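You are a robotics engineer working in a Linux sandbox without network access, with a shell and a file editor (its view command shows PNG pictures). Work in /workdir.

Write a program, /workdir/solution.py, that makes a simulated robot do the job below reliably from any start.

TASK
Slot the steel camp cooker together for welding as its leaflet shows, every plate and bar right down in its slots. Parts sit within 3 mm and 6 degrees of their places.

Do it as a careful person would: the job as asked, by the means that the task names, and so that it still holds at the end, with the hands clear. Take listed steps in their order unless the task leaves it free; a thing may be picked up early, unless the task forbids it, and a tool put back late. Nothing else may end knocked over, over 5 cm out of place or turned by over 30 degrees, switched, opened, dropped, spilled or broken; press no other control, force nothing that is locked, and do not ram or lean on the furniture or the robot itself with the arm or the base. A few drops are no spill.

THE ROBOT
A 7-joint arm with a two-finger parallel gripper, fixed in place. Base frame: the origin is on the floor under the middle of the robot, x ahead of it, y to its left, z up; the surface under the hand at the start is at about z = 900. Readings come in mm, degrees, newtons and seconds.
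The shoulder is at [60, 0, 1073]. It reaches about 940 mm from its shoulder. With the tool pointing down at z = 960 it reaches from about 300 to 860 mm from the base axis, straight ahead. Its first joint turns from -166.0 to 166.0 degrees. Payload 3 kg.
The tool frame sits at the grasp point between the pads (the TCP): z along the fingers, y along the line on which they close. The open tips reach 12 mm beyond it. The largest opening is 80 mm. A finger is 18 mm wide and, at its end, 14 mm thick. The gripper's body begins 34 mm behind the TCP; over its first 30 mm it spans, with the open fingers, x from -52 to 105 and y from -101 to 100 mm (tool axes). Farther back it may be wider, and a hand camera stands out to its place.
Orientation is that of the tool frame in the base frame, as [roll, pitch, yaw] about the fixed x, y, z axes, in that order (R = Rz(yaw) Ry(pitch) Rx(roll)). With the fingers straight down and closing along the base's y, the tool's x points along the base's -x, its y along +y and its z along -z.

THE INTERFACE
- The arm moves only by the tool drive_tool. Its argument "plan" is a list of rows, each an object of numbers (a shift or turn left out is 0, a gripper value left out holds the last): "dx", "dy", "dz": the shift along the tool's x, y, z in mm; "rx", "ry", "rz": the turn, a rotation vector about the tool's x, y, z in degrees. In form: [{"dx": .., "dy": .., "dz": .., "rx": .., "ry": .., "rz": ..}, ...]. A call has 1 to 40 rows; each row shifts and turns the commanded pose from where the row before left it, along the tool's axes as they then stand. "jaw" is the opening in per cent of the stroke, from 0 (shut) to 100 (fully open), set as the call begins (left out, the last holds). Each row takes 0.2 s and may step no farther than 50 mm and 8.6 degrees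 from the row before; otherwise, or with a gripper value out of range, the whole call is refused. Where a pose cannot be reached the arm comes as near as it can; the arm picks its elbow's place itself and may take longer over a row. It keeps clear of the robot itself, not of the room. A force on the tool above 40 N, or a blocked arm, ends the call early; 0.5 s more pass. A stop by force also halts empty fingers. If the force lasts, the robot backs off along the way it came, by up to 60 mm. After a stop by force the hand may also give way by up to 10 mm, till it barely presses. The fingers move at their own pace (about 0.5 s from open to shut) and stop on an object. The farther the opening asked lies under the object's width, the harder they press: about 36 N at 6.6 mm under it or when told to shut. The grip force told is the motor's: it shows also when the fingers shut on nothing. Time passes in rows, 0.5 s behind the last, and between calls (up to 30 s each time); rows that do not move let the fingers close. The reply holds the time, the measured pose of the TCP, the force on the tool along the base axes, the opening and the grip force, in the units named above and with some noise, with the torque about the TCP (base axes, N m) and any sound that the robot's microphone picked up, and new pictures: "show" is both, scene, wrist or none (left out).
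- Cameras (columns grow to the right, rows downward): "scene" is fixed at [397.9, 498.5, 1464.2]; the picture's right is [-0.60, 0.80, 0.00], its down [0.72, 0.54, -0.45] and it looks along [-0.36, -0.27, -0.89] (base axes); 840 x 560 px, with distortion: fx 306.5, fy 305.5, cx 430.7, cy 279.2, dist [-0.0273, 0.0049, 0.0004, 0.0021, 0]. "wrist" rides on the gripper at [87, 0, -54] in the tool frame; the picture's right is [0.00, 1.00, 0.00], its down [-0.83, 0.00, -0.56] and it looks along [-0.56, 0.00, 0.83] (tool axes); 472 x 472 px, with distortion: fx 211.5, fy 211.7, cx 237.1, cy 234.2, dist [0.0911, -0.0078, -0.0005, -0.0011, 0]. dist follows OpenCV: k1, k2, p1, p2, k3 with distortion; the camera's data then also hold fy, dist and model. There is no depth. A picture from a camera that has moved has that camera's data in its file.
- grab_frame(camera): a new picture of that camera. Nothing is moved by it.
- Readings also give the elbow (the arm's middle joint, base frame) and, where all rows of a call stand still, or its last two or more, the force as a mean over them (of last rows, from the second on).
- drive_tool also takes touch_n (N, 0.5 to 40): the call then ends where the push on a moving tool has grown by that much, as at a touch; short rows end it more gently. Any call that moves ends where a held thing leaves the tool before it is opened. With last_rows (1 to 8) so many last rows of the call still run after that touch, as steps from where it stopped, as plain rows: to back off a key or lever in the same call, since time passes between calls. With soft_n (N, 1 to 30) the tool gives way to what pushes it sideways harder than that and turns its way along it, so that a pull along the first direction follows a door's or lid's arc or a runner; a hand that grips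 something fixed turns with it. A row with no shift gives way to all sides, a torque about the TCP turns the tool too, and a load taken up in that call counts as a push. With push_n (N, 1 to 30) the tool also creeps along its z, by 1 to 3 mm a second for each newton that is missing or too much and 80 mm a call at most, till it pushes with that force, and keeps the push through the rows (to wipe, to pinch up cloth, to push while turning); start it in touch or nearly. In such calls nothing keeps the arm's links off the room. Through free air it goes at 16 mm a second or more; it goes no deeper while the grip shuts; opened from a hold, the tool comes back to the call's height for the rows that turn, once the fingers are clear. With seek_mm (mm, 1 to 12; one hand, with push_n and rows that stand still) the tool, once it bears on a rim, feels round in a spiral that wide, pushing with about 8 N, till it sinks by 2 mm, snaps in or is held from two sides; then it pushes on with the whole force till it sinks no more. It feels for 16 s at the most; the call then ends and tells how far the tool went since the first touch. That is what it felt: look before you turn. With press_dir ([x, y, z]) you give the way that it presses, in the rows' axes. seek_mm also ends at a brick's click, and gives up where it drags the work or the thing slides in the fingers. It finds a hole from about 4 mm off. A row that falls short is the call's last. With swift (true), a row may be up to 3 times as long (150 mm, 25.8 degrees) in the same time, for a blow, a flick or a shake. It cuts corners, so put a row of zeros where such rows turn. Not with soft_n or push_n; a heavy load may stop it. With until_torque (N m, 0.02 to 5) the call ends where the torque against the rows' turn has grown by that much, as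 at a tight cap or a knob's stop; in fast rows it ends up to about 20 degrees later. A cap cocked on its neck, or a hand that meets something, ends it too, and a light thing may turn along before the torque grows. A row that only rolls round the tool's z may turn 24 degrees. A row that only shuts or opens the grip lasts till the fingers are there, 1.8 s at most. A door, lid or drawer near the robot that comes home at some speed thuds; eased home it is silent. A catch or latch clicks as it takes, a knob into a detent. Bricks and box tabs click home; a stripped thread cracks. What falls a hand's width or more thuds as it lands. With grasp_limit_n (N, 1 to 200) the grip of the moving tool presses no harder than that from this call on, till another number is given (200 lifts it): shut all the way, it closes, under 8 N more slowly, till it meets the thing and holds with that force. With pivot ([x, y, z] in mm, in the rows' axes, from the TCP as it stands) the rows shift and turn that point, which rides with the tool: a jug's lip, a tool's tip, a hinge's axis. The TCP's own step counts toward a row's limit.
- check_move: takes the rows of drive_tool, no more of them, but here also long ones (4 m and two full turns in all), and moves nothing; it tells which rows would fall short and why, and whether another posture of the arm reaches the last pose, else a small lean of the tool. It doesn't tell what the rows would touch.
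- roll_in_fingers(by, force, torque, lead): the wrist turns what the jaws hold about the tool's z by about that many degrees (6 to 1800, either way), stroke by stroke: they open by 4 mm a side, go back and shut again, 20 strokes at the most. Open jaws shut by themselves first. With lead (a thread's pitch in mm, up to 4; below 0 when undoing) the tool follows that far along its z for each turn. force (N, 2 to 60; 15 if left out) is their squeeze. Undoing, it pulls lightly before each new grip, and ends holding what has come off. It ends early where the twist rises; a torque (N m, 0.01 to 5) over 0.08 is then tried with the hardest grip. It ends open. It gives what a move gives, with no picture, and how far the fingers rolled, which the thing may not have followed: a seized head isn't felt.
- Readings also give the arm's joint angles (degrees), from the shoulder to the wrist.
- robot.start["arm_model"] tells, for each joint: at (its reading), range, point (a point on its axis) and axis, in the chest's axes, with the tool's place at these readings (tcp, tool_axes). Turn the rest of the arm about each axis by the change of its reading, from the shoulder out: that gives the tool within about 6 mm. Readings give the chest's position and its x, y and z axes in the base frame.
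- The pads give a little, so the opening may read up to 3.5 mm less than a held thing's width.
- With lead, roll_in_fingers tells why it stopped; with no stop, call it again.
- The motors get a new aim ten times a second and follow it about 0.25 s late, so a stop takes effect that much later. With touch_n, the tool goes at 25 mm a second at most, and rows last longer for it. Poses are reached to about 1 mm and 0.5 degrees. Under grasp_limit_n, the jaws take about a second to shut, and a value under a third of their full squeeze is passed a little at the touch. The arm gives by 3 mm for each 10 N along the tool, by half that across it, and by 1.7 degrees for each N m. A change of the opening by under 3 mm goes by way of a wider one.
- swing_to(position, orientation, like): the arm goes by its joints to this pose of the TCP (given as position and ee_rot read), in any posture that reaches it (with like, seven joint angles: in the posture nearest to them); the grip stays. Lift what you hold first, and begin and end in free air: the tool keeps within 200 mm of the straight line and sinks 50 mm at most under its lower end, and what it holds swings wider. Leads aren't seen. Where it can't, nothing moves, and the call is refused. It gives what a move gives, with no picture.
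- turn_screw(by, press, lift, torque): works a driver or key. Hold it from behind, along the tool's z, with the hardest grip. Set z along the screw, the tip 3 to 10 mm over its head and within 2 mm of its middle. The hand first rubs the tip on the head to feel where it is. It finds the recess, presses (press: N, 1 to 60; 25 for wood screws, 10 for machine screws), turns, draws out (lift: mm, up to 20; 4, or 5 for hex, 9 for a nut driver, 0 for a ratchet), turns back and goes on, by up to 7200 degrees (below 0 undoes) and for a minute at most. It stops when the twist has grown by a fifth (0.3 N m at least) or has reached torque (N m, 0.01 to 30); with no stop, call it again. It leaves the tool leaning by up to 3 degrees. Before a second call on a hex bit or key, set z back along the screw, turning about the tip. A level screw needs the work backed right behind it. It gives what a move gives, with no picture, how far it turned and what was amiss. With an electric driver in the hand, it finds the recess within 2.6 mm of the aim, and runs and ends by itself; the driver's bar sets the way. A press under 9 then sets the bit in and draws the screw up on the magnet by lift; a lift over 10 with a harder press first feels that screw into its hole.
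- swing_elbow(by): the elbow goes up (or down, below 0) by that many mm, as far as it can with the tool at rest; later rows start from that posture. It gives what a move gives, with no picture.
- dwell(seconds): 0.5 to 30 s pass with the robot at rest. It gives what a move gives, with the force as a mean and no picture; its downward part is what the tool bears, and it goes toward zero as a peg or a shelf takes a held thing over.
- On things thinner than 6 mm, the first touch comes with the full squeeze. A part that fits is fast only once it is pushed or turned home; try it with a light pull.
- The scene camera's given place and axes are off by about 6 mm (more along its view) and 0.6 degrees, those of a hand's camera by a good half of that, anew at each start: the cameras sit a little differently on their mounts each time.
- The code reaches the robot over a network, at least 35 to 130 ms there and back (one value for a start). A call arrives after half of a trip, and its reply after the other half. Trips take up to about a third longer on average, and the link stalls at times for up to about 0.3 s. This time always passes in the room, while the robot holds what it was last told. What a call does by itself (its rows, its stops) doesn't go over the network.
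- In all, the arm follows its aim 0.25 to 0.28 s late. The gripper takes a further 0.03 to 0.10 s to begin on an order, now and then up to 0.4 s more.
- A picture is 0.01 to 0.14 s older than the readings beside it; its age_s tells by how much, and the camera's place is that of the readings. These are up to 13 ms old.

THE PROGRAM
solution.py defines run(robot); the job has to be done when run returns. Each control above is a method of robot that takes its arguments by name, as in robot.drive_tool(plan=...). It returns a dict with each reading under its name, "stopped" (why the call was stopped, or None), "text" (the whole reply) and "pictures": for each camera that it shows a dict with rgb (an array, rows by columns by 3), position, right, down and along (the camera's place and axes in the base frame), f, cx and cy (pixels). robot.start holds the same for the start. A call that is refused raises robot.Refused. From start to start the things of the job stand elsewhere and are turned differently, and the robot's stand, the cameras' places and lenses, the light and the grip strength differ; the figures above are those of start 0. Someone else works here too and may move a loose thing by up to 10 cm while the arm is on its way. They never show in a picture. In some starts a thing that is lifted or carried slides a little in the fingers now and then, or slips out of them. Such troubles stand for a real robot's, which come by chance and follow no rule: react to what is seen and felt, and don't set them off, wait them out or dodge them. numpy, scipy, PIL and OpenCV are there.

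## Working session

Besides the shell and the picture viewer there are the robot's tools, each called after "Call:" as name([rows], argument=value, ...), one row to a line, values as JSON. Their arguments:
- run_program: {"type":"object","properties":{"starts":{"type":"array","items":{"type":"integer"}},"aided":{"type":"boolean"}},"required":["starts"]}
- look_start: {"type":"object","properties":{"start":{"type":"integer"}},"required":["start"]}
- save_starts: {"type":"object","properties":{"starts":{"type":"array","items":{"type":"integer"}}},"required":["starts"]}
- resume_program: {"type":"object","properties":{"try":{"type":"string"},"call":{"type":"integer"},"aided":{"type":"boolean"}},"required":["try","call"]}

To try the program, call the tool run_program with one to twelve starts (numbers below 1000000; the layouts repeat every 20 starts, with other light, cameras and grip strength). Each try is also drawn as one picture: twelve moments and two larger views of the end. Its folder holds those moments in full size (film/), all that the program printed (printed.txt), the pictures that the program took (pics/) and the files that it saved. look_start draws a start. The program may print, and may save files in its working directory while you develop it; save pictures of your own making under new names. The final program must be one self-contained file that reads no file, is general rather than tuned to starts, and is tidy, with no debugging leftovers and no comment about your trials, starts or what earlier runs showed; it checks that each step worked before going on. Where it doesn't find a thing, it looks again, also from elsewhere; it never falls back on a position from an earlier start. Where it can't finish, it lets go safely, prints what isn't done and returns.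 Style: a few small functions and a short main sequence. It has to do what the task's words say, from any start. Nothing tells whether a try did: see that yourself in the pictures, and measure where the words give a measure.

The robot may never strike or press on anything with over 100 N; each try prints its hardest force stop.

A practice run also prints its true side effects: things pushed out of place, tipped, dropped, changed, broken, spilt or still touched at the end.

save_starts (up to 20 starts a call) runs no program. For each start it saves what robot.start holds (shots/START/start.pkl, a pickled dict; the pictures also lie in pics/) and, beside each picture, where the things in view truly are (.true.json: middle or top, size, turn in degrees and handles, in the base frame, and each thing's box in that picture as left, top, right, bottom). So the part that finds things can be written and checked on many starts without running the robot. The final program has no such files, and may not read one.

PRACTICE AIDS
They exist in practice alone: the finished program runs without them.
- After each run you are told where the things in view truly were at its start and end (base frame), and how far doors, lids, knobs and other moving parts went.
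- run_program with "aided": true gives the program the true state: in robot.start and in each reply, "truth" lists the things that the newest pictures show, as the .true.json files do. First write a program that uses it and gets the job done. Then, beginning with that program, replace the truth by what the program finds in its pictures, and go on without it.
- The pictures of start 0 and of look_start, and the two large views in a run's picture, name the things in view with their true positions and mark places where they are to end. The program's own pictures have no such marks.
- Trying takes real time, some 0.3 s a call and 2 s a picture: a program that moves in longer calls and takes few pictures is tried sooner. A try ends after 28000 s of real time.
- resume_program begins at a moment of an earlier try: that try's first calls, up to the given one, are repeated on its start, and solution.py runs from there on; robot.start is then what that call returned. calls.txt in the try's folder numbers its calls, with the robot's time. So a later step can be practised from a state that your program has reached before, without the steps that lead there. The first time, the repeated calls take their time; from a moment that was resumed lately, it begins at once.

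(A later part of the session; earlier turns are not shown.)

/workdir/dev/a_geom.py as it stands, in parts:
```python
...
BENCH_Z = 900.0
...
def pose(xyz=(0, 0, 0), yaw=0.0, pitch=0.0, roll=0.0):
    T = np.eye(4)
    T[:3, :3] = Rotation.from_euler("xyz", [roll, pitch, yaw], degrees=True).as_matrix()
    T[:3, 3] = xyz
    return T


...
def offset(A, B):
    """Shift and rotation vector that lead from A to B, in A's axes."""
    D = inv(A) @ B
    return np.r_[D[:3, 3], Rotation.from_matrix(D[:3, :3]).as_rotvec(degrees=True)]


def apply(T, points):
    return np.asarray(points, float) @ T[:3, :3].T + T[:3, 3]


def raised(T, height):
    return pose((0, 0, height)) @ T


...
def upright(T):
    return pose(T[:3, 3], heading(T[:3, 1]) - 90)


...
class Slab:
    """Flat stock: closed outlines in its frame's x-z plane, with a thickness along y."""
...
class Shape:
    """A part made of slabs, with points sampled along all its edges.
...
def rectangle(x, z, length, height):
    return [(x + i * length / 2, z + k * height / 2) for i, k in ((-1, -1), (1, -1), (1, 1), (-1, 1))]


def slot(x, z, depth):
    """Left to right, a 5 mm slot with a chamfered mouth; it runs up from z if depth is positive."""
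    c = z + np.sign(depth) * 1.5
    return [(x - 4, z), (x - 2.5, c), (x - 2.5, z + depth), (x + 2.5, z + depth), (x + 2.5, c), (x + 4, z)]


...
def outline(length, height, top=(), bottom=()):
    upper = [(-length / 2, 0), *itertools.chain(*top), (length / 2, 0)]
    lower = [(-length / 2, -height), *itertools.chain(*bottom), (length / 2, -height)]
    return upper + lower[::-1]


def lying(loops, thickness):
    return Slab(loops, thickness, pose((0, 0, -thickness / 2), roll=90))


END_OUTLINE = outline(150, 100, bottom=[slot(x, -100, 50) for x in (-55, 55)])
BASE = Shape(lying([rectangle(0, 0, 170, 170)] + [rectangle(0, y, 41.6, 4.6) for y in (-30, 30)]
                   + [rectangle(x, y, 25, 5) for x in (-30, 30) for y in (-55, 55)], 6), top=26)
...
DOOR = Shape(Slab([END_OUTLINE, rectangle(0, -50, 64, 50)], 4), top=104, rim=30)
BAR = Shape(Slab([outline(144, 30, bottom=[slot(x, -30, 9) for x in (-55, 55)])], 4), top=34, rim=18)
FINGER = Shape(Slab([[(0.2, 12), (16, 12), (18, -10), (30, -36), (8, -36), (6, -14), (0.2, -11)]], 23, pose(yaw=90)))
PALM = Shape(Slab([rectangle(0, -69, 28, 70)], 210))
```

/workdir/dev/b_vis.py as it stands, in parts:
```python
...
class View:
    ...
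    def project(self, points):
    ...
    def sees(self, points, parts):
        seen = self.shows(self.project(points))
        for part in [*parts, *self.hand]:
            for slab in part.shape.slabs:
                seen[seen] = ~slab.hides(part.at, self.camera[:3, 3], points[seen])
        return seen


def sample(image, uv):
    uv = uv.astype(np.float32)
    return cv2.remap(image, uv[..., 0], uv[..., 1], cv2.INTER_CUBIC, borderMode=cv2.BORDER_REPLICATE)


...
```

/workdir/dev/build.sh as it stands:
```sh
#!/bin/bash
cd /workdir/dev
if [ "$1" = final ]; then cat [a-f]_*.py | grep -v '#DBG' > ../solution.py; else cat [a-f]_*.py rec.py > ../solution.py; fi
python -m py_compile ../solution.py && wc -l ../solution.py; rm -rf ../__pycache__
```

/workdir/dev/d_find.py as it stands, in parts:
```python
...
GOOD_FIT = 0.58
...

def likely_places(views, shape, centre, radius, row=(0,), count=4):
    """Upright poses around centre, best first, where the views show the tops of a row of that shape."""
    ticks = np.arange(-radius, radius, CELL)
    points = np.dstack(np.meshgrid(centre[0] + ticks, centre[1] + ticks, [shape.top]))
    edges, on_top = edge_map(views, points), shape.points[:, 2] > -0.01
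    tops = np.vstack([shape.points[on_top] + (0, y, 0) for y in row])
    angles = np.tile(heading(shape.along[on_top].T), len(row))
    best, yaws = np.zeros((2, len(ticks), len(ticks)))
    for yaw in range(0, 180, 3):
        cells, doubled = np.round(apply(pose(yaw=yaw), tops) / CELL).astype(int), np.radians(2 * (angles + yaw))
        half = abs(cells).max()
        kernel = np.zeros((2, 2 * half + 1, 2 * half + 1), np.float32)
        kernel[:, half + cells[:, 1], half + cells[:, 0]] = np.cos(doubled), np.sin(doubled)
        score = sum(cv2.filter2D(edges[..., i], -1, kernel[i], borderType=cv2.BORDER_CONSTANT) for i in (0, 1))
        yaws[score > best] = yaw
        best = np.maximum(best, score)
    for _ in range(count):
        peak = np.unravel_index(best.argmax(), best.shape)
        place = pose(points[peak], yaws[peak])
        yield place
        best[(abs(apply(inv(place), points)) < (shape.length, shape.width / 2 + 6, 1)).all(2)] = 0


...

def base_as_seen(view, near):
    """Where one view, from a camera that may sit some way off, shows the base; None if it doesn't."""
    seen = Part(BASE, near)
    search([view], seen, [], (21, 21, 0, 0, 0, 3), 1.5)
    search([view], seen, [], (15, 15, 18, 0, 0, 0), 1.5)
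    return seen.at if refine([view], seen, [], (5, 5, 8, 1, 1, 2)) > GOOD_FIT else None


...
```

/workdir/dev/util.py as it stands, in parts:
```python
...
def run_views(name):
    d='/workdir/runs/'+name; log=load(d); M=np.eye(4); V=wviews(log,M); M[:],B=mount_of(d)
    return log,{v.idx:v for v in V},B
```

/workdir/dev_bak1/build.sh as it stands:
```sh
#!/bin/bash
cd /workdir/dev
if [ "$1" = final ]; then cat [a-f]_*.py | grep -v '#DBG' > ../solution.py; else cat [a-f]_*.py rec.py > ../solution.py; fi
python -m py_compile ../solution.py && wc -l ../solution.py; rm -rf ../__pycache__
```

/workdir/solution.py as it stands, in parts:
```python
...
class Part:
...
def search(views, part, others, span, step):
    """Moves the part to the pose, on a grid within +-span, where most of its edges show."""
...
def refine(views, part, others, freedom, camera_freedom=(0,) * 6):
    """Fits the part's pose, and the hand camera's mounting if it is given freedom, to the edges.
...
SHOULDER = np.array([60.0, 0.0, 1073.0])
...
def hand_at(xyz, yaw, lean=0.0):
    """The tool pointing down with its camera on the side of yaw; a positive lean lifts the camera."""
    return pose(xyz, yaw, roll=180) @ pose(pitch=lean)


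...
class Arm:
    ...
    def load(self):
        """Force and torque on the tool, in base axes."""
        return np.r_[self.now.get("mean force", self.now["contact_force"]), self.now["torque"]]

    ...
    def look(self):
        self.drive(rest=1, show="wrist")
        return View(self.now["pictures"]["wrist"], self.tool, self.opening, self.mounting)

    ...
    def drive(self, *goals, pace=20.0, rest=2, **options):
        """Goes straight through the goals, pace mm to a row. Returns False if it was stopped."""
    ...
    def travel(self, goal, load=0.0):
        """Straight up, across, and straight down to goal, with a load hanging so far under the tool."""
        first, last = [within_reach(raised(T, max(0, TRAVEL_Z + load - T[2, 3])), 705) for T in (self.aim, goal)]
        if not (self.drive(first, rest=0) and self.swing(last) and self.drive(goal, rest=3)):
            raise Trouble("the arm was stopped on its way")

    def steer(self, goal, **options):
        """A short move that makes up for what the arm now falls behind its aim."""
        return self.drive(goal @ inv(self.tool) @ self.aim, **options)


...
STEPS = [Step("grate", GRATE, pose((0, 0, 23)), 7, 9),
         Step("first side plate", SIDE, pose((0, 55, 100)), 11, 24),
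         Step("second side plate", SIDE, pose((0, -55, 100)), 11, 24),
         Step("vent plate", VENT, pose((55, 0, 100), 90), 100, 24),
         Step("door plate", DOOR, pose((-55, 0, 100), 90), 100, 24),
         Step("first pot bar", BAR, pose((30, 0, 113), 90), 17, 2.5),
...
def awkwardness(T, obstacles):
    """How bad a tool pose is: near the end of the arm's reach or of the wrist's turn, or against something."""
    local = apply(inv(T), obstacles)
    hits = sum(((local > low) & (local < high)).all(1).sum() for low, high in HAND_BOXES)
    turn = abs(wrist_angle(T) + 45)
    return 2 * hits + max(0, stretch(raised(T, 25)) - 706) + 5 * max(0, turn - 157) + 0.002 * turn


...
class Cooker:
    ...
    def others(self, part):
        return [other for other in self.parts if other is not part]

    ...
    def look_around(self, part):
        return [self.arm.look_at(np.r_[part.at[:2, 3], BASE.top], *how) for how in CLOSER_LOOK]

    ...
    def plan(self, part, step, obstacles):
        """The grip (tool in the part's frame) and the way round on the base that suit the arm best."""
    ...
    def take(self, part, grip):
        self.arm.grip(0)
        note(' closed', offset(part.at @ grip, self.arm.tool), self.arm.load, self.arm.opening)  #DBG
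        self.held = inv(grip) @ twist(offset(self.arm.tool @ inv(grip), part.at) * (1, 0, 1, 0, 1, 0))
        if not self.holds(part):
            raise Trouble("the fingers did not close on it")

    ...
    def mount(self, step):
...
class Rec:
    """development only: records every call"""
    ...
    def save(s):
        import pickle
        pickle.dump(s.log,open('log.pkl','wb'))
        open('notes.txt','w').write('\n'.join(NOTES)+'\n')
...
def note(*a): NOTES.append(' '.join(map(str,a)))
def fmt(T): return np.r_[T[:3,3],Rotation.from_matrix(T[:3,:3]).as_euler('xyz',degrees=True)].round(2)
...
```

View /workdir/pics/o.png

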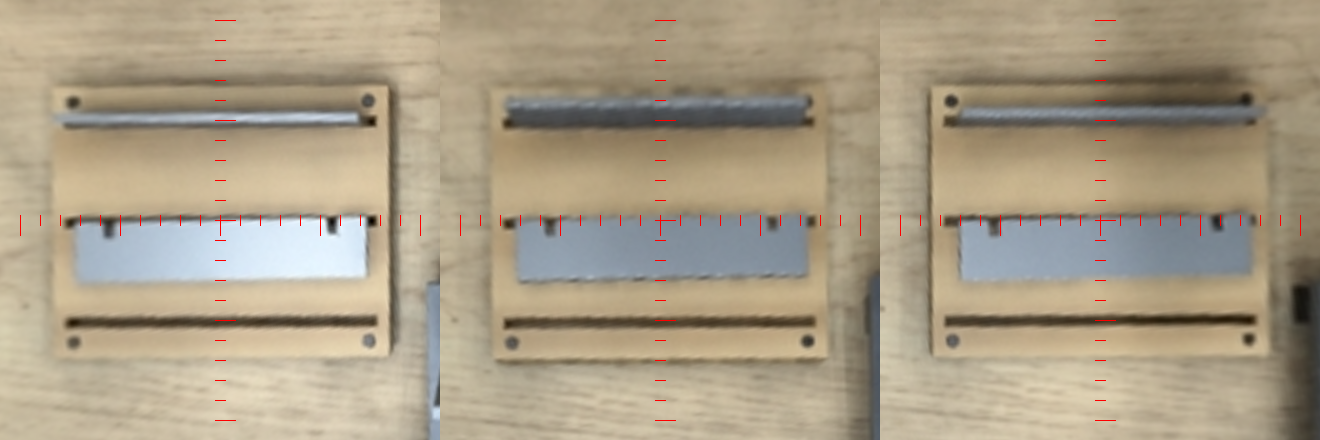

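```bash
cd /workdir/dev && python - <<'E'
s=open('a_geom.py').read()
s=s.replace('''BASE = Shape(''','''BAR_OUTLINE = outline(144, 30, bottom=[slot(x, -30, 9) for x in (-55, 55)])
BASE = Shape(''')
s=s.replace('''BAR = Shape(Slab([outline(144, 30, bottom=[slot(x, -30, 9) for x in (-55, 55)])], 4), top=34, rim=18)
''','''BAR = Shape(Slab([BAR_OUTLINE], 4), top=34, rim=16)
FLAT_BAR = Shape(lying([np.add(BAR_OUTLINE, (0, 15))], 4), top=4)
BAR_RACK = Shape(lying([rectangle(0, 0, 168, 136)] + [rectangle(0, y, 156, 5) for y in (-50, 0, 50)], 16), top=16)
''')
open('a_geom.py','w').write(s)

s=open('d_find.py').read()
s=s.replace('''def likely_places(views, shape, centre, radius, row=(0,), count=4):''','''def likely_places(views, shape, centre, radius, row=(0,), count=4, top=None):''').replace("centre[1] + ticks, [shape.top]))","centre[1] + ticks, [top or shape.top]))")
a=s.index("def base_as_seen")
s=s[:a]+'''def find_stray(views, shapes, centre, others):
    """A part of one of these shapes that has come to rest around centre, on the bench or on something else."""
    found = [(GOOD_FIT, None)]
    for shape, floor in itertools.product(shapes, (1, 8, 16, 27)):
        for place in likely_places(views, shape, centre, 260, count=3, top=BENCH_Z + floor + shape.height):
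            for yaw in (0, 180) if shape is FLAT_BAR else (0,):
                part = Part(shape, place @ pose(yaw=yaw))
                search(views, part, others, (0, 3, 4.5, 12, 7.5, 1.5), 1.5)
                search(views, part, others, (8, 2, 0, 0, 0, 2), 1.0)
                agreement = refine(views, part, others, (3, 3, 3, 8, 3, 2))
                if agreement > 0.5: note('  stray', shape is FLAT_BAR, floor, fmt(part.at), round(agreement, 2))  #DBG
                if all(norm((part.at - other.at)[:3, 3]) > 12 for other in others if other.shape is shape):
                    found.append((agreement, part))
    return max(found, key=lambda candidate: candidate[0])[1]


'''+s[a:]
open('d_find.py','w').write(s)
E
cat > x_flat.py <<'E'

def stand_up(self, part):
    arm = self.arm
    edge = self.rack.at @ pose((0, 68, 0))
    obstacles = np.vstack([apply(other.at, other.shape.points) for other in self.others(part)])
    grip = min([hand_at((0, 0, 9), yaw) for yaw in (0, 180)], key=lambda g: awkwardness(part.at @ g, obstacles) + awkwardness(edge @ g, obstacles))
    arm.grip(42)
    arm.travel(raised(part.at @ grip, 100))
    note('flat fit', refine([arm.look()], part, self.parts, (2, 2, 1, 1, 1, 2)), fmt(part.at))
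    arm.steer(raised(part.at @ grip, 8), pace=4, touch_n=5)
    arm.steer(raised(part.at @ grip, -6), pace=1, touch_n=3)
    note('touch', offset(part.at @ grip, arm.tool), arm.load)
    arm.drive(raised(arm.aim, 1.2))
    note('up', offset(part.at @ grip, arm.tool), arm.load)
    self.take(part, grip)
    arm.drive(raised(arm.aim, 30), pace=4)
    place = edge @ pose((0, OVER, 4)) @ grip
    arm.travel(raised(place, 20))
    arm.steer(raised(place, 6), pace=3)
    arm.steer(raised(place, -5), pace=1, touch_n=3)
    note('placed', offset(edge, arm.tool), arm.load, arm.opening)
    arm.grip(50)
    arm.drive(raised(arm.aim, 40), pace=6)
    arm.look(); tell(arm, edge)
    arm.grip(0)
    low = lambda y, z: edge @ pose((0, y, z - 9)) @ grip
    arm.drive(low(55, 50), low(55, 5), pace=4, touch_n=5)
    arm.drive(low(55, -9), pace=1, touch_n=3)
    z = offset(edge, arm.tool)[2] + 2
    note('bench', z)
    arm.drive(low(55, z))
    arm.drive(low(23, z), pace=1.5, touch_n=4)
    note('pushed', offset(edge, arm.tool), arm.load)
    arm.drive(low(27, z), low(27, z + 45), low(7, z + 45), pace=5)
    arm.grip(36)
    arm.look(); tell(arm, edge)
    arm.drive(low(7, z + 16), pace=3, touch_n=4)
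    arm.grip(0)
    note('gripped', arm.opening, arm.load)
    arm.drive(low(7, z + 20), low(45, z + 20), pace=4)
    arm.drive(low(45, z + 10), pace=1, touch_n=3)
    arm.grip(10)
    arm.drive(raised(arm.aim, 50), pace=6)
    arm.look(); tell(arm, edge)
    self.held = None

def tell(arm, edge):
    note('truth', len(arm.robot.log) - 1, [(apply(inv(edge), t['centre']), t.get('tilt')) for t in arm.now['truth'] if t['name'] == 'pot bar' and abs(t['centre'][2] - 919) > 0.5])

OVER = 3
def run(robot):
    global OVER
    robot = Rec(robot)
    try:
        arm = Arm(robot); c = Cooker(arm)
        bars = [p for p in c.parts if p.shape is BAR]
        at = raised(upright(bars[1].at), -18)
        c.rack = Part(BAR_RACK, at @ pose(yaw=180 * (apply(inv(at), SHOULDER)[1] < 0)))
        c.mount(STEPS[0])
        part = min(bars, key=lambda p: norm(p.at[:3, 3] - SHOULDER))
        for OVER in (3, 1.5, 5):
            grip, _ = c.plan(part, STEPS[5], [])
            arm.grip(28); arm.travel(raised(part.at @ grip, 40)); arm.steer(part.at @ grip, pace=4, touch_n=5); c.take(part, grip)
            arm.drive(raised(arm.aim, 40), pace=5)
            T = min([c.rack.at @ pose((0, 50, 70), y) for y in (0, 180)], key=lambda T: norm(offset(T, part.at)[3:]))
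            arm.drive(c.rack.at @ pose((0, 30, 0), roll=-15) @ pose((0, -50, 0)) @ inv(c.rack.at) @ T @ grip, pace=6); arm.grip(70); c.held = None
            for _ in range(2):
                views = c.look_around(part)
                t = arm.now['time']; s = find_stray(views, (BAR, FLAT_BAR), part.at[:3, 3], c.others(part)); arm.drive(); note('cpu', arm.now['time'] - t)
                if s is None: return
                part.shape, part.at = s.shape, s.at
                note('found', s.shape is FLAT_BAR, fmt(s.at))
                if s.shape is BAR: break
                stand_up(c, part); part.at = c.rack.at @ pose((0, 113, 14))
            if part.shape is not BAR: return
    except Trouble as trouble:
        print(trouble)
    finally:
        robot.save()
E
./build.sh; cat x_flat.py >> ../solution.py
```

```text
868 ../solution.py
```

Call:
run_program(starts=[0], aided=true)

```text
start 0: the program ran to its end; ended at 749 s after 317 calls; force stops 2, the hardest at 53 N; side effects: none; picture: runs/012_start0/film.png
truly, at the start (base frame, mm): cooker base middle [438.0, 383.0, 913.0], turned 128.0 degrees; fire grate middle [424.0, 135.0, 915.0], turned -143.0 degrees; side plate middle [196.0, 408.0, 960.0], turned -45.0 degrees; side plate middle [238.0, 450.0, 960.0], turned -45.0 degrees; door plate middle [281.0, 493.0, 954.0], turned -45.0 degrees; vent plate middle [323.0, 535.0, 954.0], turned -45.0 degrees; pot bar middle [532.0, 192.0, 919.0], turned -45.0 degrees; pot bar middle [567.0, 228.0, 919.0], turned -45.0 degrees; pot bar middle [603.0, 263.0, 919.0], turned -45.0 degrees
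truly, at the end (base frame, mm): cooker base middle [438.0, 383.0, 913.0], turned 128.0 degrees; fire grate middle [437.0, 383.0, 934.0], turned 128.0 degrees; side plate middle [196.0, 408.0, 960.0], turned -45.0 degrees; side plate middle [238.0, 450.0, 960.0], turned -45.0 degrees; door plate middle [281.0, 493.0, 954.0], turned -45.0 degrees; vent plate middle [323.0, 535.0, 954.0], turned -45.0 degrees; pot bar middle [507.0, 170.0, 906.0], turned -45.0 degrees; pot bar middle [567.0, 228.0, 919.0], turned -45.0 degrees; pot bar middle [508.0, 166.0, 902.0], turned 135.0 degrees; burnt brush block middle [602.0, -27.0, 914.0], turned -45.0 degrees; new grinding disc middle [691.0, 61.0, 1011.0], turned -45.0 degrees; knurled lock nut middle [691.0, 61.0, 1021.0], turned -45.0 degrees; clogged dust filter middle [645.0, -69.0, 914.0], turned -45.0 degrees; ear defenders middle [721.0, 438.0, 941.0], turned 45.0 degrees
the fingers did not close on it
```

```bash
cd /workdir/dev && sed -n '/ placed \[/,$p' ../runs/012_start0/notes.txt | cut -c1-150 | head -90
```

```text
 placed [ 0.49  0.67  0.61  0.08 -0.17 -0.22] 0.85
 plan 0.211819186772951 [  0.    0.   -2.5 180.    0.  180. ]
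 closed [-2.07  0.34 -3.38  0.39  0.01 -0.05] [ 2.59  4.06  0.59  0.1  -0.08  0.02] 3.6
  stray False 1 [564.85 229.77 932.4   10.7    0.07 134.73] 0.9
  stray False 1 [602.77 263.02 931.51  11.88   0.13 134.9 ] 0.85
  stray False 1 [499.65 319.8  926.78 -12.13  -0.9   38.48] 0.63
  stray False 8 [567.16 227.09 931.87   7.87   0.35 135.02] 0.9
  stray False 8 [599.92 265.84 932.19 -13.49  -1.41 134.92] 0.83
  stray False 8 [602.67 263.11 931.31 -11.57  -1.48 134.87] 0.91
  stray False 16 [567.5  228.55 938.38   9.19   0.59 135.28] 0.71
  stray False 16 [602.33 263.36 933.     3.39  -0.39 134.89] 0.91
  stray False 27 [602.48 264.77 951.18   1.46  -1.8  135.02] 0.67
  stray False 27 [568.96 230.48 946.83  10.49   0.3  134.8 ] 0.66
  stray True 1 [563.61 207.09 914.32   6.75   1.36 134.41] 0.67
  stray True 1 [563.58 207.04 914.23  -6.86  -1.37 -45.46] 0.71
  stray True 8 [562.54 206.04 917.76   6.22  -1.19 135.54] 0.65
  stray True 8 [562.46 206.07 917.83  -6.21   0.82 -44.67] 0.64
  stray True 8 [534.57 190.57 918.2   -6.55  -0.3  134.24] 0.77
  stray True 8 [534.72 190.84 918.98   6.25   0.06 -45.68] 0.87
  stray True 8 [581.2  258.64 913.84  -6.98  -0.23 135.06] 0.52
  stray True 8 [581.21 258.58 914.08   6.16   0.12 -45.04] 0.51
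  stray True 16 [562.8  206.3  917.84   8.81  -0.99 135.42] 0.64
  stray True 16 [562.47 206.23 918.55  -8.98   0.14 -44.98] 0.58
  stray True 16 [534.45 190.67 918.72  -8.25   0.12 134.37] 0.79
  stray True 16 [534.77 190.94 919.65   7.27   0.11 -45.71] 0.87
  stray True 16 [614.49 267.65 915.89  -0.83   0.27 134.98] 0.54
  stray True 16 [615.18 267.65 914.82   0.16  -0.03 -45.06] 0.57
  stray True 27 [556.35 214.02 927.65  -6.27   3.1  135.46] 0.5
  stray True 27 [556.38 215.7  933.02  10.06  -8.58 -43.02] 0.52
cpu 16.400000000000006
found True [534.77 190.94 919.65   7.27   0.11 -45.71]
flat fit 0.8696969696969696 [534.95 190.97 920.04   7.12   0.23 -45.91]
  STOP stopped in row 15: the force on the tool changed by as much as [ 533.6  188.7  925.7 -173.1    0.3  -46. ] [ 0.    0.6  -0.1   0.    0.02 -0.01
touch [ 0.67  1.83  3.06 -0.22 -0.06  0.1 ] [ 0.    0.6  -0.1   0.    0.02 -0.01]
up [ 0.87  1.67  2.38 -0.22 -0.06  0.1 ] [ 0.19  0.22  0.05 -0.01 -0.01 -0.01]
 closed [ 1.07  5.29  1.72 -0.92 -0.17  0.01] [-7.94 -7.47  3.3  -0.11  0.12  0.12] 29.3
  STOP stopped in row 10: the force on the tool changed by as much as [ 517.2  178.4  928.4 -179.8    0.   134.9] [-0.3  -0.3   0.1   0.04 -0.01  0.06
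placed [   0.88    1.65   12.48 -179.8    -0.11    0.  ] [-0.3  -0.3   0.1   0.04 -0.01  0.06] 29.3
truth 124 [(array([ 0.71, 10.56, -4.92]), 53)]
  STOP stopped in row 12: the force on the tool changed by as much as [ 480.6  139.5  912.6 -179.8    0.   134.9] [ 0.5  -0.3   1.3   0.    0.01 -0.02
bench -1.3213919169689916
pushed [ -0.38  21.51  -2.02 179.7    0.27  -0.16] [-0.32 -0.03  0.68 -0.01 -0.05  0.01]
truth 132 [(array([ 0.73,  2.07, -0.92]), 17)]
gripped 3.4 [-0.19 -0.27  0.5   0.01  0.    0.02]
  STOP stopped in row 8: the force on the tool changed by as much as  [488.4 147.9 930.  179.7   0.1 134.9] [-0.6  -0.4  -0.5   0.06  0.11  0.04]
truth 139 [(array([-0.1 , 43.79, -0.92]), 0)]
  stray False 1 [601.22 262.61 916.58  -1.07   0.66 134.77] 0.99
  stray False 1 [566.96 227.78 933.07   7.85  -0.65 134.97] 0.92
  stray False 1 [487.75 147.76 929.31  -3.26  -0.18 134.87] 0.98
  stray False 8 [489.26 149.43 936.68   3.96   0.31 135.19] 0.76
  stray False 8 [602.39 262.86 935.11   4.24  -0.55 135.16] 0.91
  stray False 8 [566.64 228.01 933.47   1.36  -0.88 134.98] 0.91
  stray False 16 [518.27 185.47 942.47  12.37  -0.55 134.77] 0.63
  stray False 16 [591.29 266.85 940.72 -10.94  -1.99 135.81] 0.75
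  stray False 16 [489.46 149.55 938.2   11.34  -2.4  134.77] 0.72
  stray False 27 [521.17 151.32 960.66 -11.85  -1.07 136.07] 0.57
  stray False 27 [511.97 193.35 950.33   9.84  -0.11 135.16] 0.66
  stray True 1 [533.86 176.82 910.5    0.17  -5.28 137.68] 0.56
  stray True 1 [535.27 178.1  908.4   -4.84   4.7  -42.49] 0.51
  stray True 1 [504.05 166.28 909.65  -7.    -5.35 137.75] 0.62
  stray True 1 [504.94 166.72 909.76  -3.06  -5.07 -46.99] 0.53
  stray True 1 [531.11 216.54 909.46  -9.29  -0.67 134.97] 0.6
  stray True 1 [531.27 216.62 909.57   7.94   0.84 -45.06] 0.61
  stray True 8 [526.73 180.4  917.38   6.93  -0.12 134.94] 0.71
  stray True 8 [523.44 183.85 917.95  -9.27   0.06 -45.08] 0.66
  stray True 8 [505.96 164.21 911.96   2.25   0.26 135.08] 0.63
  stray True 8 [506.15 163.92 912.45  -3.13   0.12 -44.9 ] 0.6
  stray True 16 [526.4  181.05 918.76  12.21  -0.26 134.97] 0.74
  stray True 16 [526.3  178.92 923.26 -15.02   5.34 -42.6 ] 0.53
  stray True 16 [552.48 196.21 919.56  14.95   0.33 -45.01] 0.6
  stray True 16 [506.22 166.15 924.11   2.25   0.65 134.68] 0.57
  stray True 16 [509.79 162.86 923.93  -3.18   0.25 -44.76] 0.55
  stray True 27 [499.52 160.15 937.49 -17.71  -0.83 134.73] 0.56
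  stray True 27 [496.17 163.37 937.52  18.32   0.95 -45.29] 0.55
  stray True 27 [519.9  180.34 927.26   7.83  -0.28 135.16] 0.71
  stray True 27 [519.89 181.07 927.51 -10.79  -0.02 -45.06] 0.58
  stray True 27 [595.11 254.1  935.49 -19.26   5.   -44.07] 0.53
cpu 18.30000000000001
found False [601.22 262.61 916.58  -1.07   0.66 134.77]
 plan 0.20367985754816076 [  0.    0.   -2.5 180.    0.  180. ]
  STOP stopped in row 8: the force on the tool changed by as much as  [ 600.9  263.1  928.8 -179.    -0.7  -45.1] [-0.5   0.2   0.   -0.02  0.04 -0.03
 closed [  0.56  -0.64 -14.9   -0.07   0.14  -0.13] [-0.1   0.88  0.03  0.06  0.1   0.08] 3.9
  stray False 1 [567.05 227.07 933.59  -1.39  -0.08 134.93] 0.94
  stray False 1 [487.39 147.73 929.97  -1.45  -0.37 134.9 ] 0.86
  stray False 8 [567.08 227.02 933.55  -1.57   0.02 134.96] 0.93
  stray False 8 [491.03 150.14 930.35   4.89  -1.25 134.28] 0.6
  stray False 8 [612.43 266.37 944.41   9.58   0.39 135.06] 0.55
  stray False 16 [568.35 229.49 940.22  -0.98   0.17 135.29] 0.6
  stray False 16 [618.72 260.15 944.63   8.85   0.05 134.92] 0.52
  stray False 16 [500.11 152.83 940.85  -5.33  -0.05 135.49] 0.54
```

```bash
cd /workdir/dev && sed -n '/ placed \[/,$p' ../runs/012_start0/notes.txt | grep -v "stray\|changed by" | cut -c1-170 | tail -n +21
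```

```text
cpu 19.100000000000023
found True [523.02 181.25 919.64   1.4    0.13 -37.01]
flat fit 0.9092213850017941 [523.1  180.77 919.74   1.39  -0.27 -37.26]
touch [-0.12  0.42  1.05 -0.31  0.17 -0.05] [-0.5   0.6  -0.3  -0.03  0.02  0.  ]
up [-0.13  0.47 -1.05 -0.31  0.17 -0.05] [-0.02  0.32  0.09  0.04  0.01  0.  ]
 closed [-0.22  0.67 -1.04 -0.01  0.16  0.35] [ 0.17  0.3   0.24 -0.03 -0.06  0.03] 29.1
placed [  1.09   1.86  13.68  -0.43 180.    -0.16] [ 0.4   0.   -0.5   0.02  0.02 -0.03] 29.1
truth 200 [(array([-0.1 , 43.79, -0.92]), 0), (array([-0.71, 13.38, -5.92]), 58)]
bench 28.17860808303101
pushed [   0.46   22.37   27.98    0.27 -179.9     0.31] [ 0.31 -0.06  0.26 -0.02 -0.01  0.02]
truth 208 [(array([-0.1 , 43.79, -0.92]), 0), (array([-0.71, 13.38, -5.92]), 58)]
gripped 0.0 [ 0.07 -0.05  0.14  0.04  0.03  0.  ]
truth 215 [(array([-0.1 , 43.79, -0.92]), 0), (array([-0.71, 13.38, -5.92]), 58)]
cpu 18.800000000000068
found False [488.04 147.63 929.27  -3.13   0.23 134.77]
 plan 0.21833605075961426 [  0.    0.   -2.5 180.    0.  180. ]
 closed [-0.43 -0.34 -1.91  0.07 -0.01  0.37] [-0.05 -0.22  0.33 -0.03 -0.02  0.  ] 4.1
cpu 19.300000000000068
found True [525.83 186.77 920.64   5.58   0.19 -45.5 ]
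flat fit 0.8883994126284872 [525.3  186.81 920.55   5.65   0.65 -45.6 ]
touch [-0.26  0.08  3.21 -0.05  0.07  0.2 ] [-1.1   1.2   0.1   0.   -0.02  0.02]
up [ 0.01 -0.03  2.12 -0.05  0.07  0.2 ] [ 0.23 -0.09  0.22  0.06  0.03  0.01]
 closed [ 0.01 -0.02  2.22 -0.05  0.07  0.2 ] [ 0.19 -0.09  0.29 -0.05 -0.02  0.  ] 29.0
placed [  1.43   4.34  12.38 179.9    0.11  -0.16] [ 0.5   0.4  -0.1   0.03 -0.01  0.  ] 29.0
truth 276 [(array([ 2.1 , 17.63, -9.92]), 90), (array([ -0.03,  21.16, -13.92]), 90)]
bench -1.4213919169690143
pushed [   0.05   42.94   -1.62 -179.7     0.2    -0.47] [-0.5  -1.2   0.5   0.02 -0.01 -0.04]
  STOP stopped in row 5: the force on the tool passed its limit at 44 [ 488.6  148.3  915.3 -178.7    0.1  134.3] [-1.1  -3.3   1.8  -0.02 -0.02  0.04]
  STOP stopped in row 1: the force on the tool passed its limit at 53 [ 480.3  139.6  917.  -178.1   -0.2  134.2] [-11.44  -9.38   5.37   0.07  -0.07   0.04]
truth 284 [(array([ 2.11, 14.8 , -9.92]), 90), (array([ -0.72,  14.8 , -13.92]), 90)]
gripped 0.0 [-0.21 -0.31  0.52  0.01 -0.03  0.05]
truth 291 [(array([ 2.11, 14.8 , -9.92]), 90), (array([ -1.43,  16.91, -13.92]), 90)]
cpu 17.699999999999932
found True [507.16 170.5  912.32 -11.8   -0.47 135.1 ]
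flat fit 0.723793677204659 [507.03 169.75 911.81 -11.86   0.01 134.89]
touch [ 1.01 -1.44 -2.95 -0.16 -0.05 -0.2 ] [-0.3   0.5  -0.7   0.04 -0.02  0.  ]
up [ 1.08 -1.67 -3.72 -0.16 -0.05 -0.2 ] [-0.1  -0.1   0.17  0.04  0.01 -0.03]
 closed [ 0.94 -1.31 -3.39 -0.06 -0.05 -0.2 ] [ 0.13  0.16  0.11  0.    0.01 -0.01] 0.2
```

```bash
cd /workdir/dev && python - <<'E'
s=open('x_flat.py').read()
a=s.index("    place = edge @ pose((0, OVER"); b=s.index("    arm.grip(36)")
s=s[:a]+'''    place = edge @ pose((0, 40, -12)) @ grip
    arm.travel(raised(place, 30))
    arm.steer(raised(place, 6), pace=3)
    arm.steer(raised(place, -5), pace=1, touch_n=3)
    note('placed', offset(edge, arm.tool), arm.load, arm.opening)
    arm.grip(38)
    arm.drive(raised(arm.aim, 20), pace=6)
    arm.grip(0)
    low = lambda y, z: edge @ pose((0, y, z - 9)) @ grip
    if OVER == 1.5:
        arm.drive(low(40, -5), pace=1.5, touch_n=3)
        z = offset(edge, arm.tool)[2]
        arm.drive(low(40, z - 2.5), low(52, z - 2.5), pace=2); note('drag', arm.load)
        arm.drive(low(52, z + 40)); arm.look(); tell(arm, edge)
    arm.drive(low(90, 15), low(90, 3), pace=6, touch_n=5)
    arm.drive(low(90, -9), pace=1, touch_n=3)
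    z = offset(edge, arm.tool)[2] + 0.5
    note('bench', z)
    arm.drive(low(90, z))
    arm.drive(low(38, z), pace=1.5, touch_n=4)
    note('pushed', offset(edge, arm.tool), arm.load)
    y = offset(edge, arm.tool)[1]
    for A in ((0, 10, 20), (30, 40), (50, 60), (70, 80, 90)):
        arm.drive(*[low(y - 30 + 28.5 * np.cos(a) + 2 * np.sin(a), z + 27.5 * np.sin(a)) for a in np.radians(A)], pace=1.5)
        note('arc', A, offset(edge, arm.tool)[:3], arm.load[:3] @ edge[:3, :3])
    arm.drive(low(16, z + 45), low(4, z + 45), pace=5)
'''+s[b:]
s=s.replace("low(7, z + 16)","low(4, z + 17.5)").replace("low(7, z + 20), low(45, z + 20)","low(4, z + 22), low(45, z + 22)")
s=s.replace("part.shape, part.at = s.shape, s.at","part.shape, part.at = s.shape, upright(s.at)")
s=s.replace("        c.mount(STEPS[0])\n","        c.mount(STEPS[0]); c.parts.append(c.rack)\n")
open('x_flat.py','w').write(s)
s=open('d_find.py').read()
a=s.index("def find_stray"); b=s.index("def base_as_seen")
s=s[:a]+'''def find_stray(views, shapes, centre, others):
    """A part of one of these shapes that has come to rest around centre, on the bench or on something else."""
    found = [(GOOD_FIT, None)]
    for shape, floor in itertools.product(shapes, (1, 16, 27)):
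        for place in likely_places(views, shape, centre, 260, count=4, top=BENCH_Z + floor + shape.height):
            for yaw in (0, 180) if shape is FLAT_BAR else (0,):
                part = Part(shape, place @ pose(yaw=yaw))
                search(views, part, others, (8, 3, 3, 0, 0, 2), 1.0)
                agreement = refine(views, part, others, (3, 3, 1, 0.2, 0.2, 2))
                if all(norm((part.at - other.at)[:2, 3]) > 12 for other in others if other.shape is shape):
                    if agreement > 0.5: note('  stray', shape is FLAT_BAR, floor, fmt(part.at), round(agreement, 2))  #DBG
                    found.append((agreement, part))
    return max(found, key=lambda candidate: candidate[0])[1]


'''+s[b:]
open('d_find.py','w').write(s)
E
./build.sh; cat x_flat.py >> ../solution.py
```

```text
867 ../solution.py
```

Call:
run_program(starts=[0], aided=true)

```text
start 0: the program ran to its end; ended at 431 s after 195 calls; force stops 0; side effects: none; picture: runs/013_start0/film.png
truly, at the start (base frame, mm): cooker base middle [438.0, 383.0, 913.0], turned 128.0 degrees; fire grate middle [424.0, 135.0, 915.0], turned -143.0 degrees; side plate middle [196.0, 408.0, 960.0], turned -45.0 degrees; side plate middle [238.0, 450.0, 960.0], turned -45.0 degrees; door plate middle [281.0, 493.0, 954.0], turned -45.0 degrees; vent plate middle [323.0, 535.0, 954.0], turned -45.0 degrees; pot bar middle [532.0, 192.0, 919.0], turned -45.0 degrees; pot bar middle [567.0, 228.0, 919.0], turned -45.0 degrees; pot bar middle [603.0, 263.0, 919.0], turned -45.0 degrees
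truly, at the end (base frame, mm): cooker base middle [438.0, 383.0, 913.0], turned 128.0 degrees; fire grate middle [437.0, 383.0, 934.0], turned 128.0 degrees; side plate middle [196.0, 408.0, 960.0], turned -45.0 degrees; side plate middle [238.0, 450.0, 960.0], turned -45.0 degrees; door plate middle [281.0, 493.0, 954.0], turned -45.0 degrees; vent plate middle [323.0, 535.0, 954.0], turned -45.0 degrees; pot bar middle [500.0, 155.0, 902.0], turned 140.0 degrees; pot bar middle [567.0, 228.0, 919.0], turned -45.0 degrees; pot bar middle [603.0, 263.0, 919.0], turned -45.0 degrees; burnt brush block middle [602.0, -27.0, 914.0], turned -45.0 degrees; new grinding disc middle [691.0, 61.0, 1011.0], turned -45.0 degrees; knurled lock nut middle [691.0, 61.0, 1021.0], turned -45.0 degrees; clogged dust filter middle [645.0, -69.0, 914.0], turned -45.0 degrees; ear defenders middle [721.0, 438.0, 941.0], turned 45.0 degrees
the fingers did not close on it
```

```bash
cd /workdir/dev && sed -n '/ placed \[/,$p' ../runs/013_start0/notes.txt | grep -v "changed by\|cpu\|plan" | cut -c1-130 | head -100
```

```text
 placed [ 0.13  0.19  0.4  -0.03 -0.11 -0.48] 0.84
 closed [ 0.5  -1.57 -1.69  0.09  0.08  0.01] [-0.27 -0.05  0.3   0.    0.01  0.03] 3.7
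  stray False 1 [494.44 315.44 927.43   0.     0.01  38.15] 0.7
  stray True 16 [540.2  201.96 918.73  -0.02  -0.01 136.3 ] 0.8
  stray True 16 [540.19 202.19 918.74   0.02   0.01 -43.74] 0.92
  stray True 16 [560.34 223.63 919.5   -0.01  -0.03 135.9 ] 0.57
  stray True 16 [561.59 222.38 918.83  -0.     0.02 -44.02] 0.66
  stray True 16 [608.45 267.17 919.99  -0.01   0.02 134.68] 0.61
  stray True 16 [614.54 266.91 916.19   0.01  -0.01 -45.26] 0.69
  stray True 27 [557.39 218.24 933.9    0.01  -0.   134.74] 0.52
  stray True 27 [557.26 218.5  933.66  -0.01   0.   -45.23] 0.52
  stray True 27 [588.35 252.88 933.18   0.01   0.01 134.46] 0.57
  stray True 27 [613.8  266.23 930.29  -0.01  -0.01 134.79] 0.57
found True [540.19 202.19 918.74   0.02   0.01 -43.74]
flat fit 0.9008480104370516 [540.48 202.3  918.74   0.06  -0.64 -44.02]
touch [-0.39 -0.83 -0.65  0.06 -0.06  0.08] [-0.6   0.3   0.    0.02  0.   -0.01]
up [-0.39 -0.83 -0.65  0.16 -0.06  0.08] [-0.16  0.    0.32  0.   -0.02  0.01]
 closed [-0.39 -0.83 -0.65  0.16 -0.06  0.08] [-0.23  0.02  0.37  0.06  0.1   0.  ] 29.2
placed [  0.67  40.39  -2.54  -0.43 179.7    0.  ] [ 0.8   0.2   0.3  -0.08 -0.07  0.  ] 29.2
bench -2.336370040105521
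pushed [  -0.26   42.15   -1.94   -0.2  -179.8    -0.  ] [-0.2  -0.4   0.6   0.02  0.02 -0.01]
arc (0, 10, 20) [-0.25 41.44  6.86] [0.82 4.06 0.24]
arc (30, 40) [ 0.26 36.57 17.56] [-1.05  6.68  5.03]
arc (50, 60) [ 0.02 28.64 24.06] [2.6  5.05 9.03]
arc (70, 80, 90) [-0.05 13.94 26.96] [-1.41  2.96  4.54]
truth 136 [(array([-1.2 ,  1.41, -0.14]), 180)]
gripped 3.7 [-0.02  0.25  0.43  0.03  0.02 -0.01]
truth 143 [(array([-0.69, 44.55, -0.14]), 180)]
  stray False 1 [487.46 146.86 928.78  -0.    -0.01 134.76] 0.95
  stray False 1 [536.47 188.36 926.69  -0.    -0.02 134.7 ] 0.53
  stray False 16 [523.07 182.13 948.64  -0.03  -0.   134.85] 0.72
  stray False 16 [505.55 172.04 950.41   0.02  -0.03 135.5 ] 0.58
  stray False 27 [515.92 181.68 951.45  -0.02  -0.   134.81] 0.64
  stray True 1 [537.57 173.42 902.34  -0.     0.   -45.5 ] 0.55
  stray True 16 [526.62 180.12 915.63   0.02   0.01 134.64] 0.7
  stray True 16 [520.74 180.43 922.98   0.     0.01 -44.92] 0.54
  stray True 16 [552.9  196.22 915.54   0.01   0.02 -45.33] 0.52
  stray True 16 [581.64 257.88 915.64  -0.01   0.01 134.78] 0.57
  stray True 16 [581.64 257.86 915.62   0.02  -0.01 -45.23] 0.57
  stray True 27 [588.85 252.4  932.94   0.02  -0.03 134.77] 0.61
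found False [487.46 146.86 928.78  -0.    -0.01 134.76]
 closed [ 1.91 -0.27 -1.02 -0.1   0.1   0.06] [ 0.17  0.16  0.3   0.   -0.05  0.01] 3.8
  stray False 1 [536.54 188.48 926.    -0.    -0.02 134.68] 0.52
  stray False 1 [515.3  169.68 932.18  -0.    -0.02 136.76] 0.51
  stray False 16 [523.52 181.96 947.71  -0.03  -0.01 134.74] 0.71
  stray False 27 [519.65 177.22 952.01  -0.02  -0.03 134.97] 0.62
  stray True 1 [523.8  177.81 907.04  -0.     0.   137.33] 0.51
  stray True 1 [521.19 179.39 907.62   0.     0.01 -42.99] 0.51
  stray True 1 [501.53 154.52 903.54  -0.01  -0.02 140.23] 0.68
  stray True 1 [501.28 154.6  903.46   0.02   0.03 -39.92] 0.77
  stray True 16 [526.97 179.82 915.06   0.02   0.   134.72] 0.7
  stray True 16 [526.36 179.84 916.44  -0.03  -0.   -45.34] 0.61
  stray True 16 [552.93 196.22 915.16   0.03  -0.01 -45.28] 0.51
  stray True 16 [581.85 258.02 915.12  -0.    -0.02 134.82] 0.55
  stray True 16 [581.82 258.   915.16   0.01   0.03 -45.17] 0.53
  stray True 27 [511.98 187.81 926.5    0.01  -0.02 135.36] 0.5
found True [501.28 154.6  903.46   0.02   0.03 -39.92]
flat fit 0.8806611570247933 [500.48 154.49 902.93  -0.04  -0.08 -40.4 ]
touch [ -0.52   0.53 -16.57   0.06   0.08  -0.  ] [ 0.2  -0.3   0.6  -0.02 -0.01  0.  ]
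up [ -0.54   0.81 -18.47   0.16   0.08  -0.  ] [ 0.02 -0.02 -0.1   0.01  0.03  0.  ]
 closed [ -0.48   0.89 -18.47   0.16   0.08   0.3 ] [-0.01  0.1  -0.19 -0.02  0.02 -0.01] 0.1
```

```bash
cd /workdir/dev && cat > t27.py <<'E'
from util import *
for name in sorted(os.listdir('/workdir/runs')):
    if name[:3] not in('008','010','011'): continue
    log,I,B=run_views(name); vs=list(I.values())[:7]; L=open('/workdir/runs/'+name+'/notes.txt').read().split('\n')
    bars=[t for v in vs for t in v.truth if t['name']=='pot bar']; c=np.unique([t['centre'] for t in bars],axis=0).mean(0); R=pose((*c[:2],916),bars[0]['yaw'])
    def tint(T,y,z):
        P=apply(T,[(x,y,z) for x in range(-60,61,5)]); c=np.vstack([sample(v.rgb,v.project(P)[None])[0][v.sees(P,[])] for v in vs]); return round(float(np.median(c[:,2]/(c[:,0]+1))),2)
    print(name,'base',tint(B,10,0),'bar top',tint(R,0,18),'rack',tint(R,25,0),'bench',tint(R,120,-16),tint(R,-100,-16))
E
python t27.py
```

```text
008_start0 base 1.11 bar top 1.0 rack 0.65 bench 0.7 0.74
008_start1 base 1.06 bar top 0.91 rack 0.6 bench 0.65 0.67
008_start11 base 1.18 bar top 0.94 rack 0.67 bench 0.72 0.75
008_start15 base 1.01 bar top 0.88 rack 0.6 bench 0.65 0.67
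008_start6 base 1.07 bar top 0.97 rack 0.64 bench 0.69 0.72
008_start8 base 1.12 bar top 1.0 rack 0.67 bench 0.72 0.75
010_start1 base 1.06 bar top 0.89 rack 0.6 bench 0.65 0.68
010_start15 base 1.01 bar top 0.91 rack 0.6 bench 0.65 0.67
011_start11 base 1.18 bar top 0.94 rack 0.66 bench 0.71 0.74
011_start13 base 0.97 bar top 0.83 rack 0.57 bench 0.62 0.65
011_start16 base 1.18 bar top 0.9 rack 0.7 bench 0.75 0.78
011_start17 base 1.09 bar top 0.9 rack 0.63 bench 0.68 0.71
011_start2 base 1.27 bar top 1.13 rack 0.74 bench 0.8 0.83
011_start21 base 1.21 bar top 0.94 rack 0.69 bench 0.75 0.77
```

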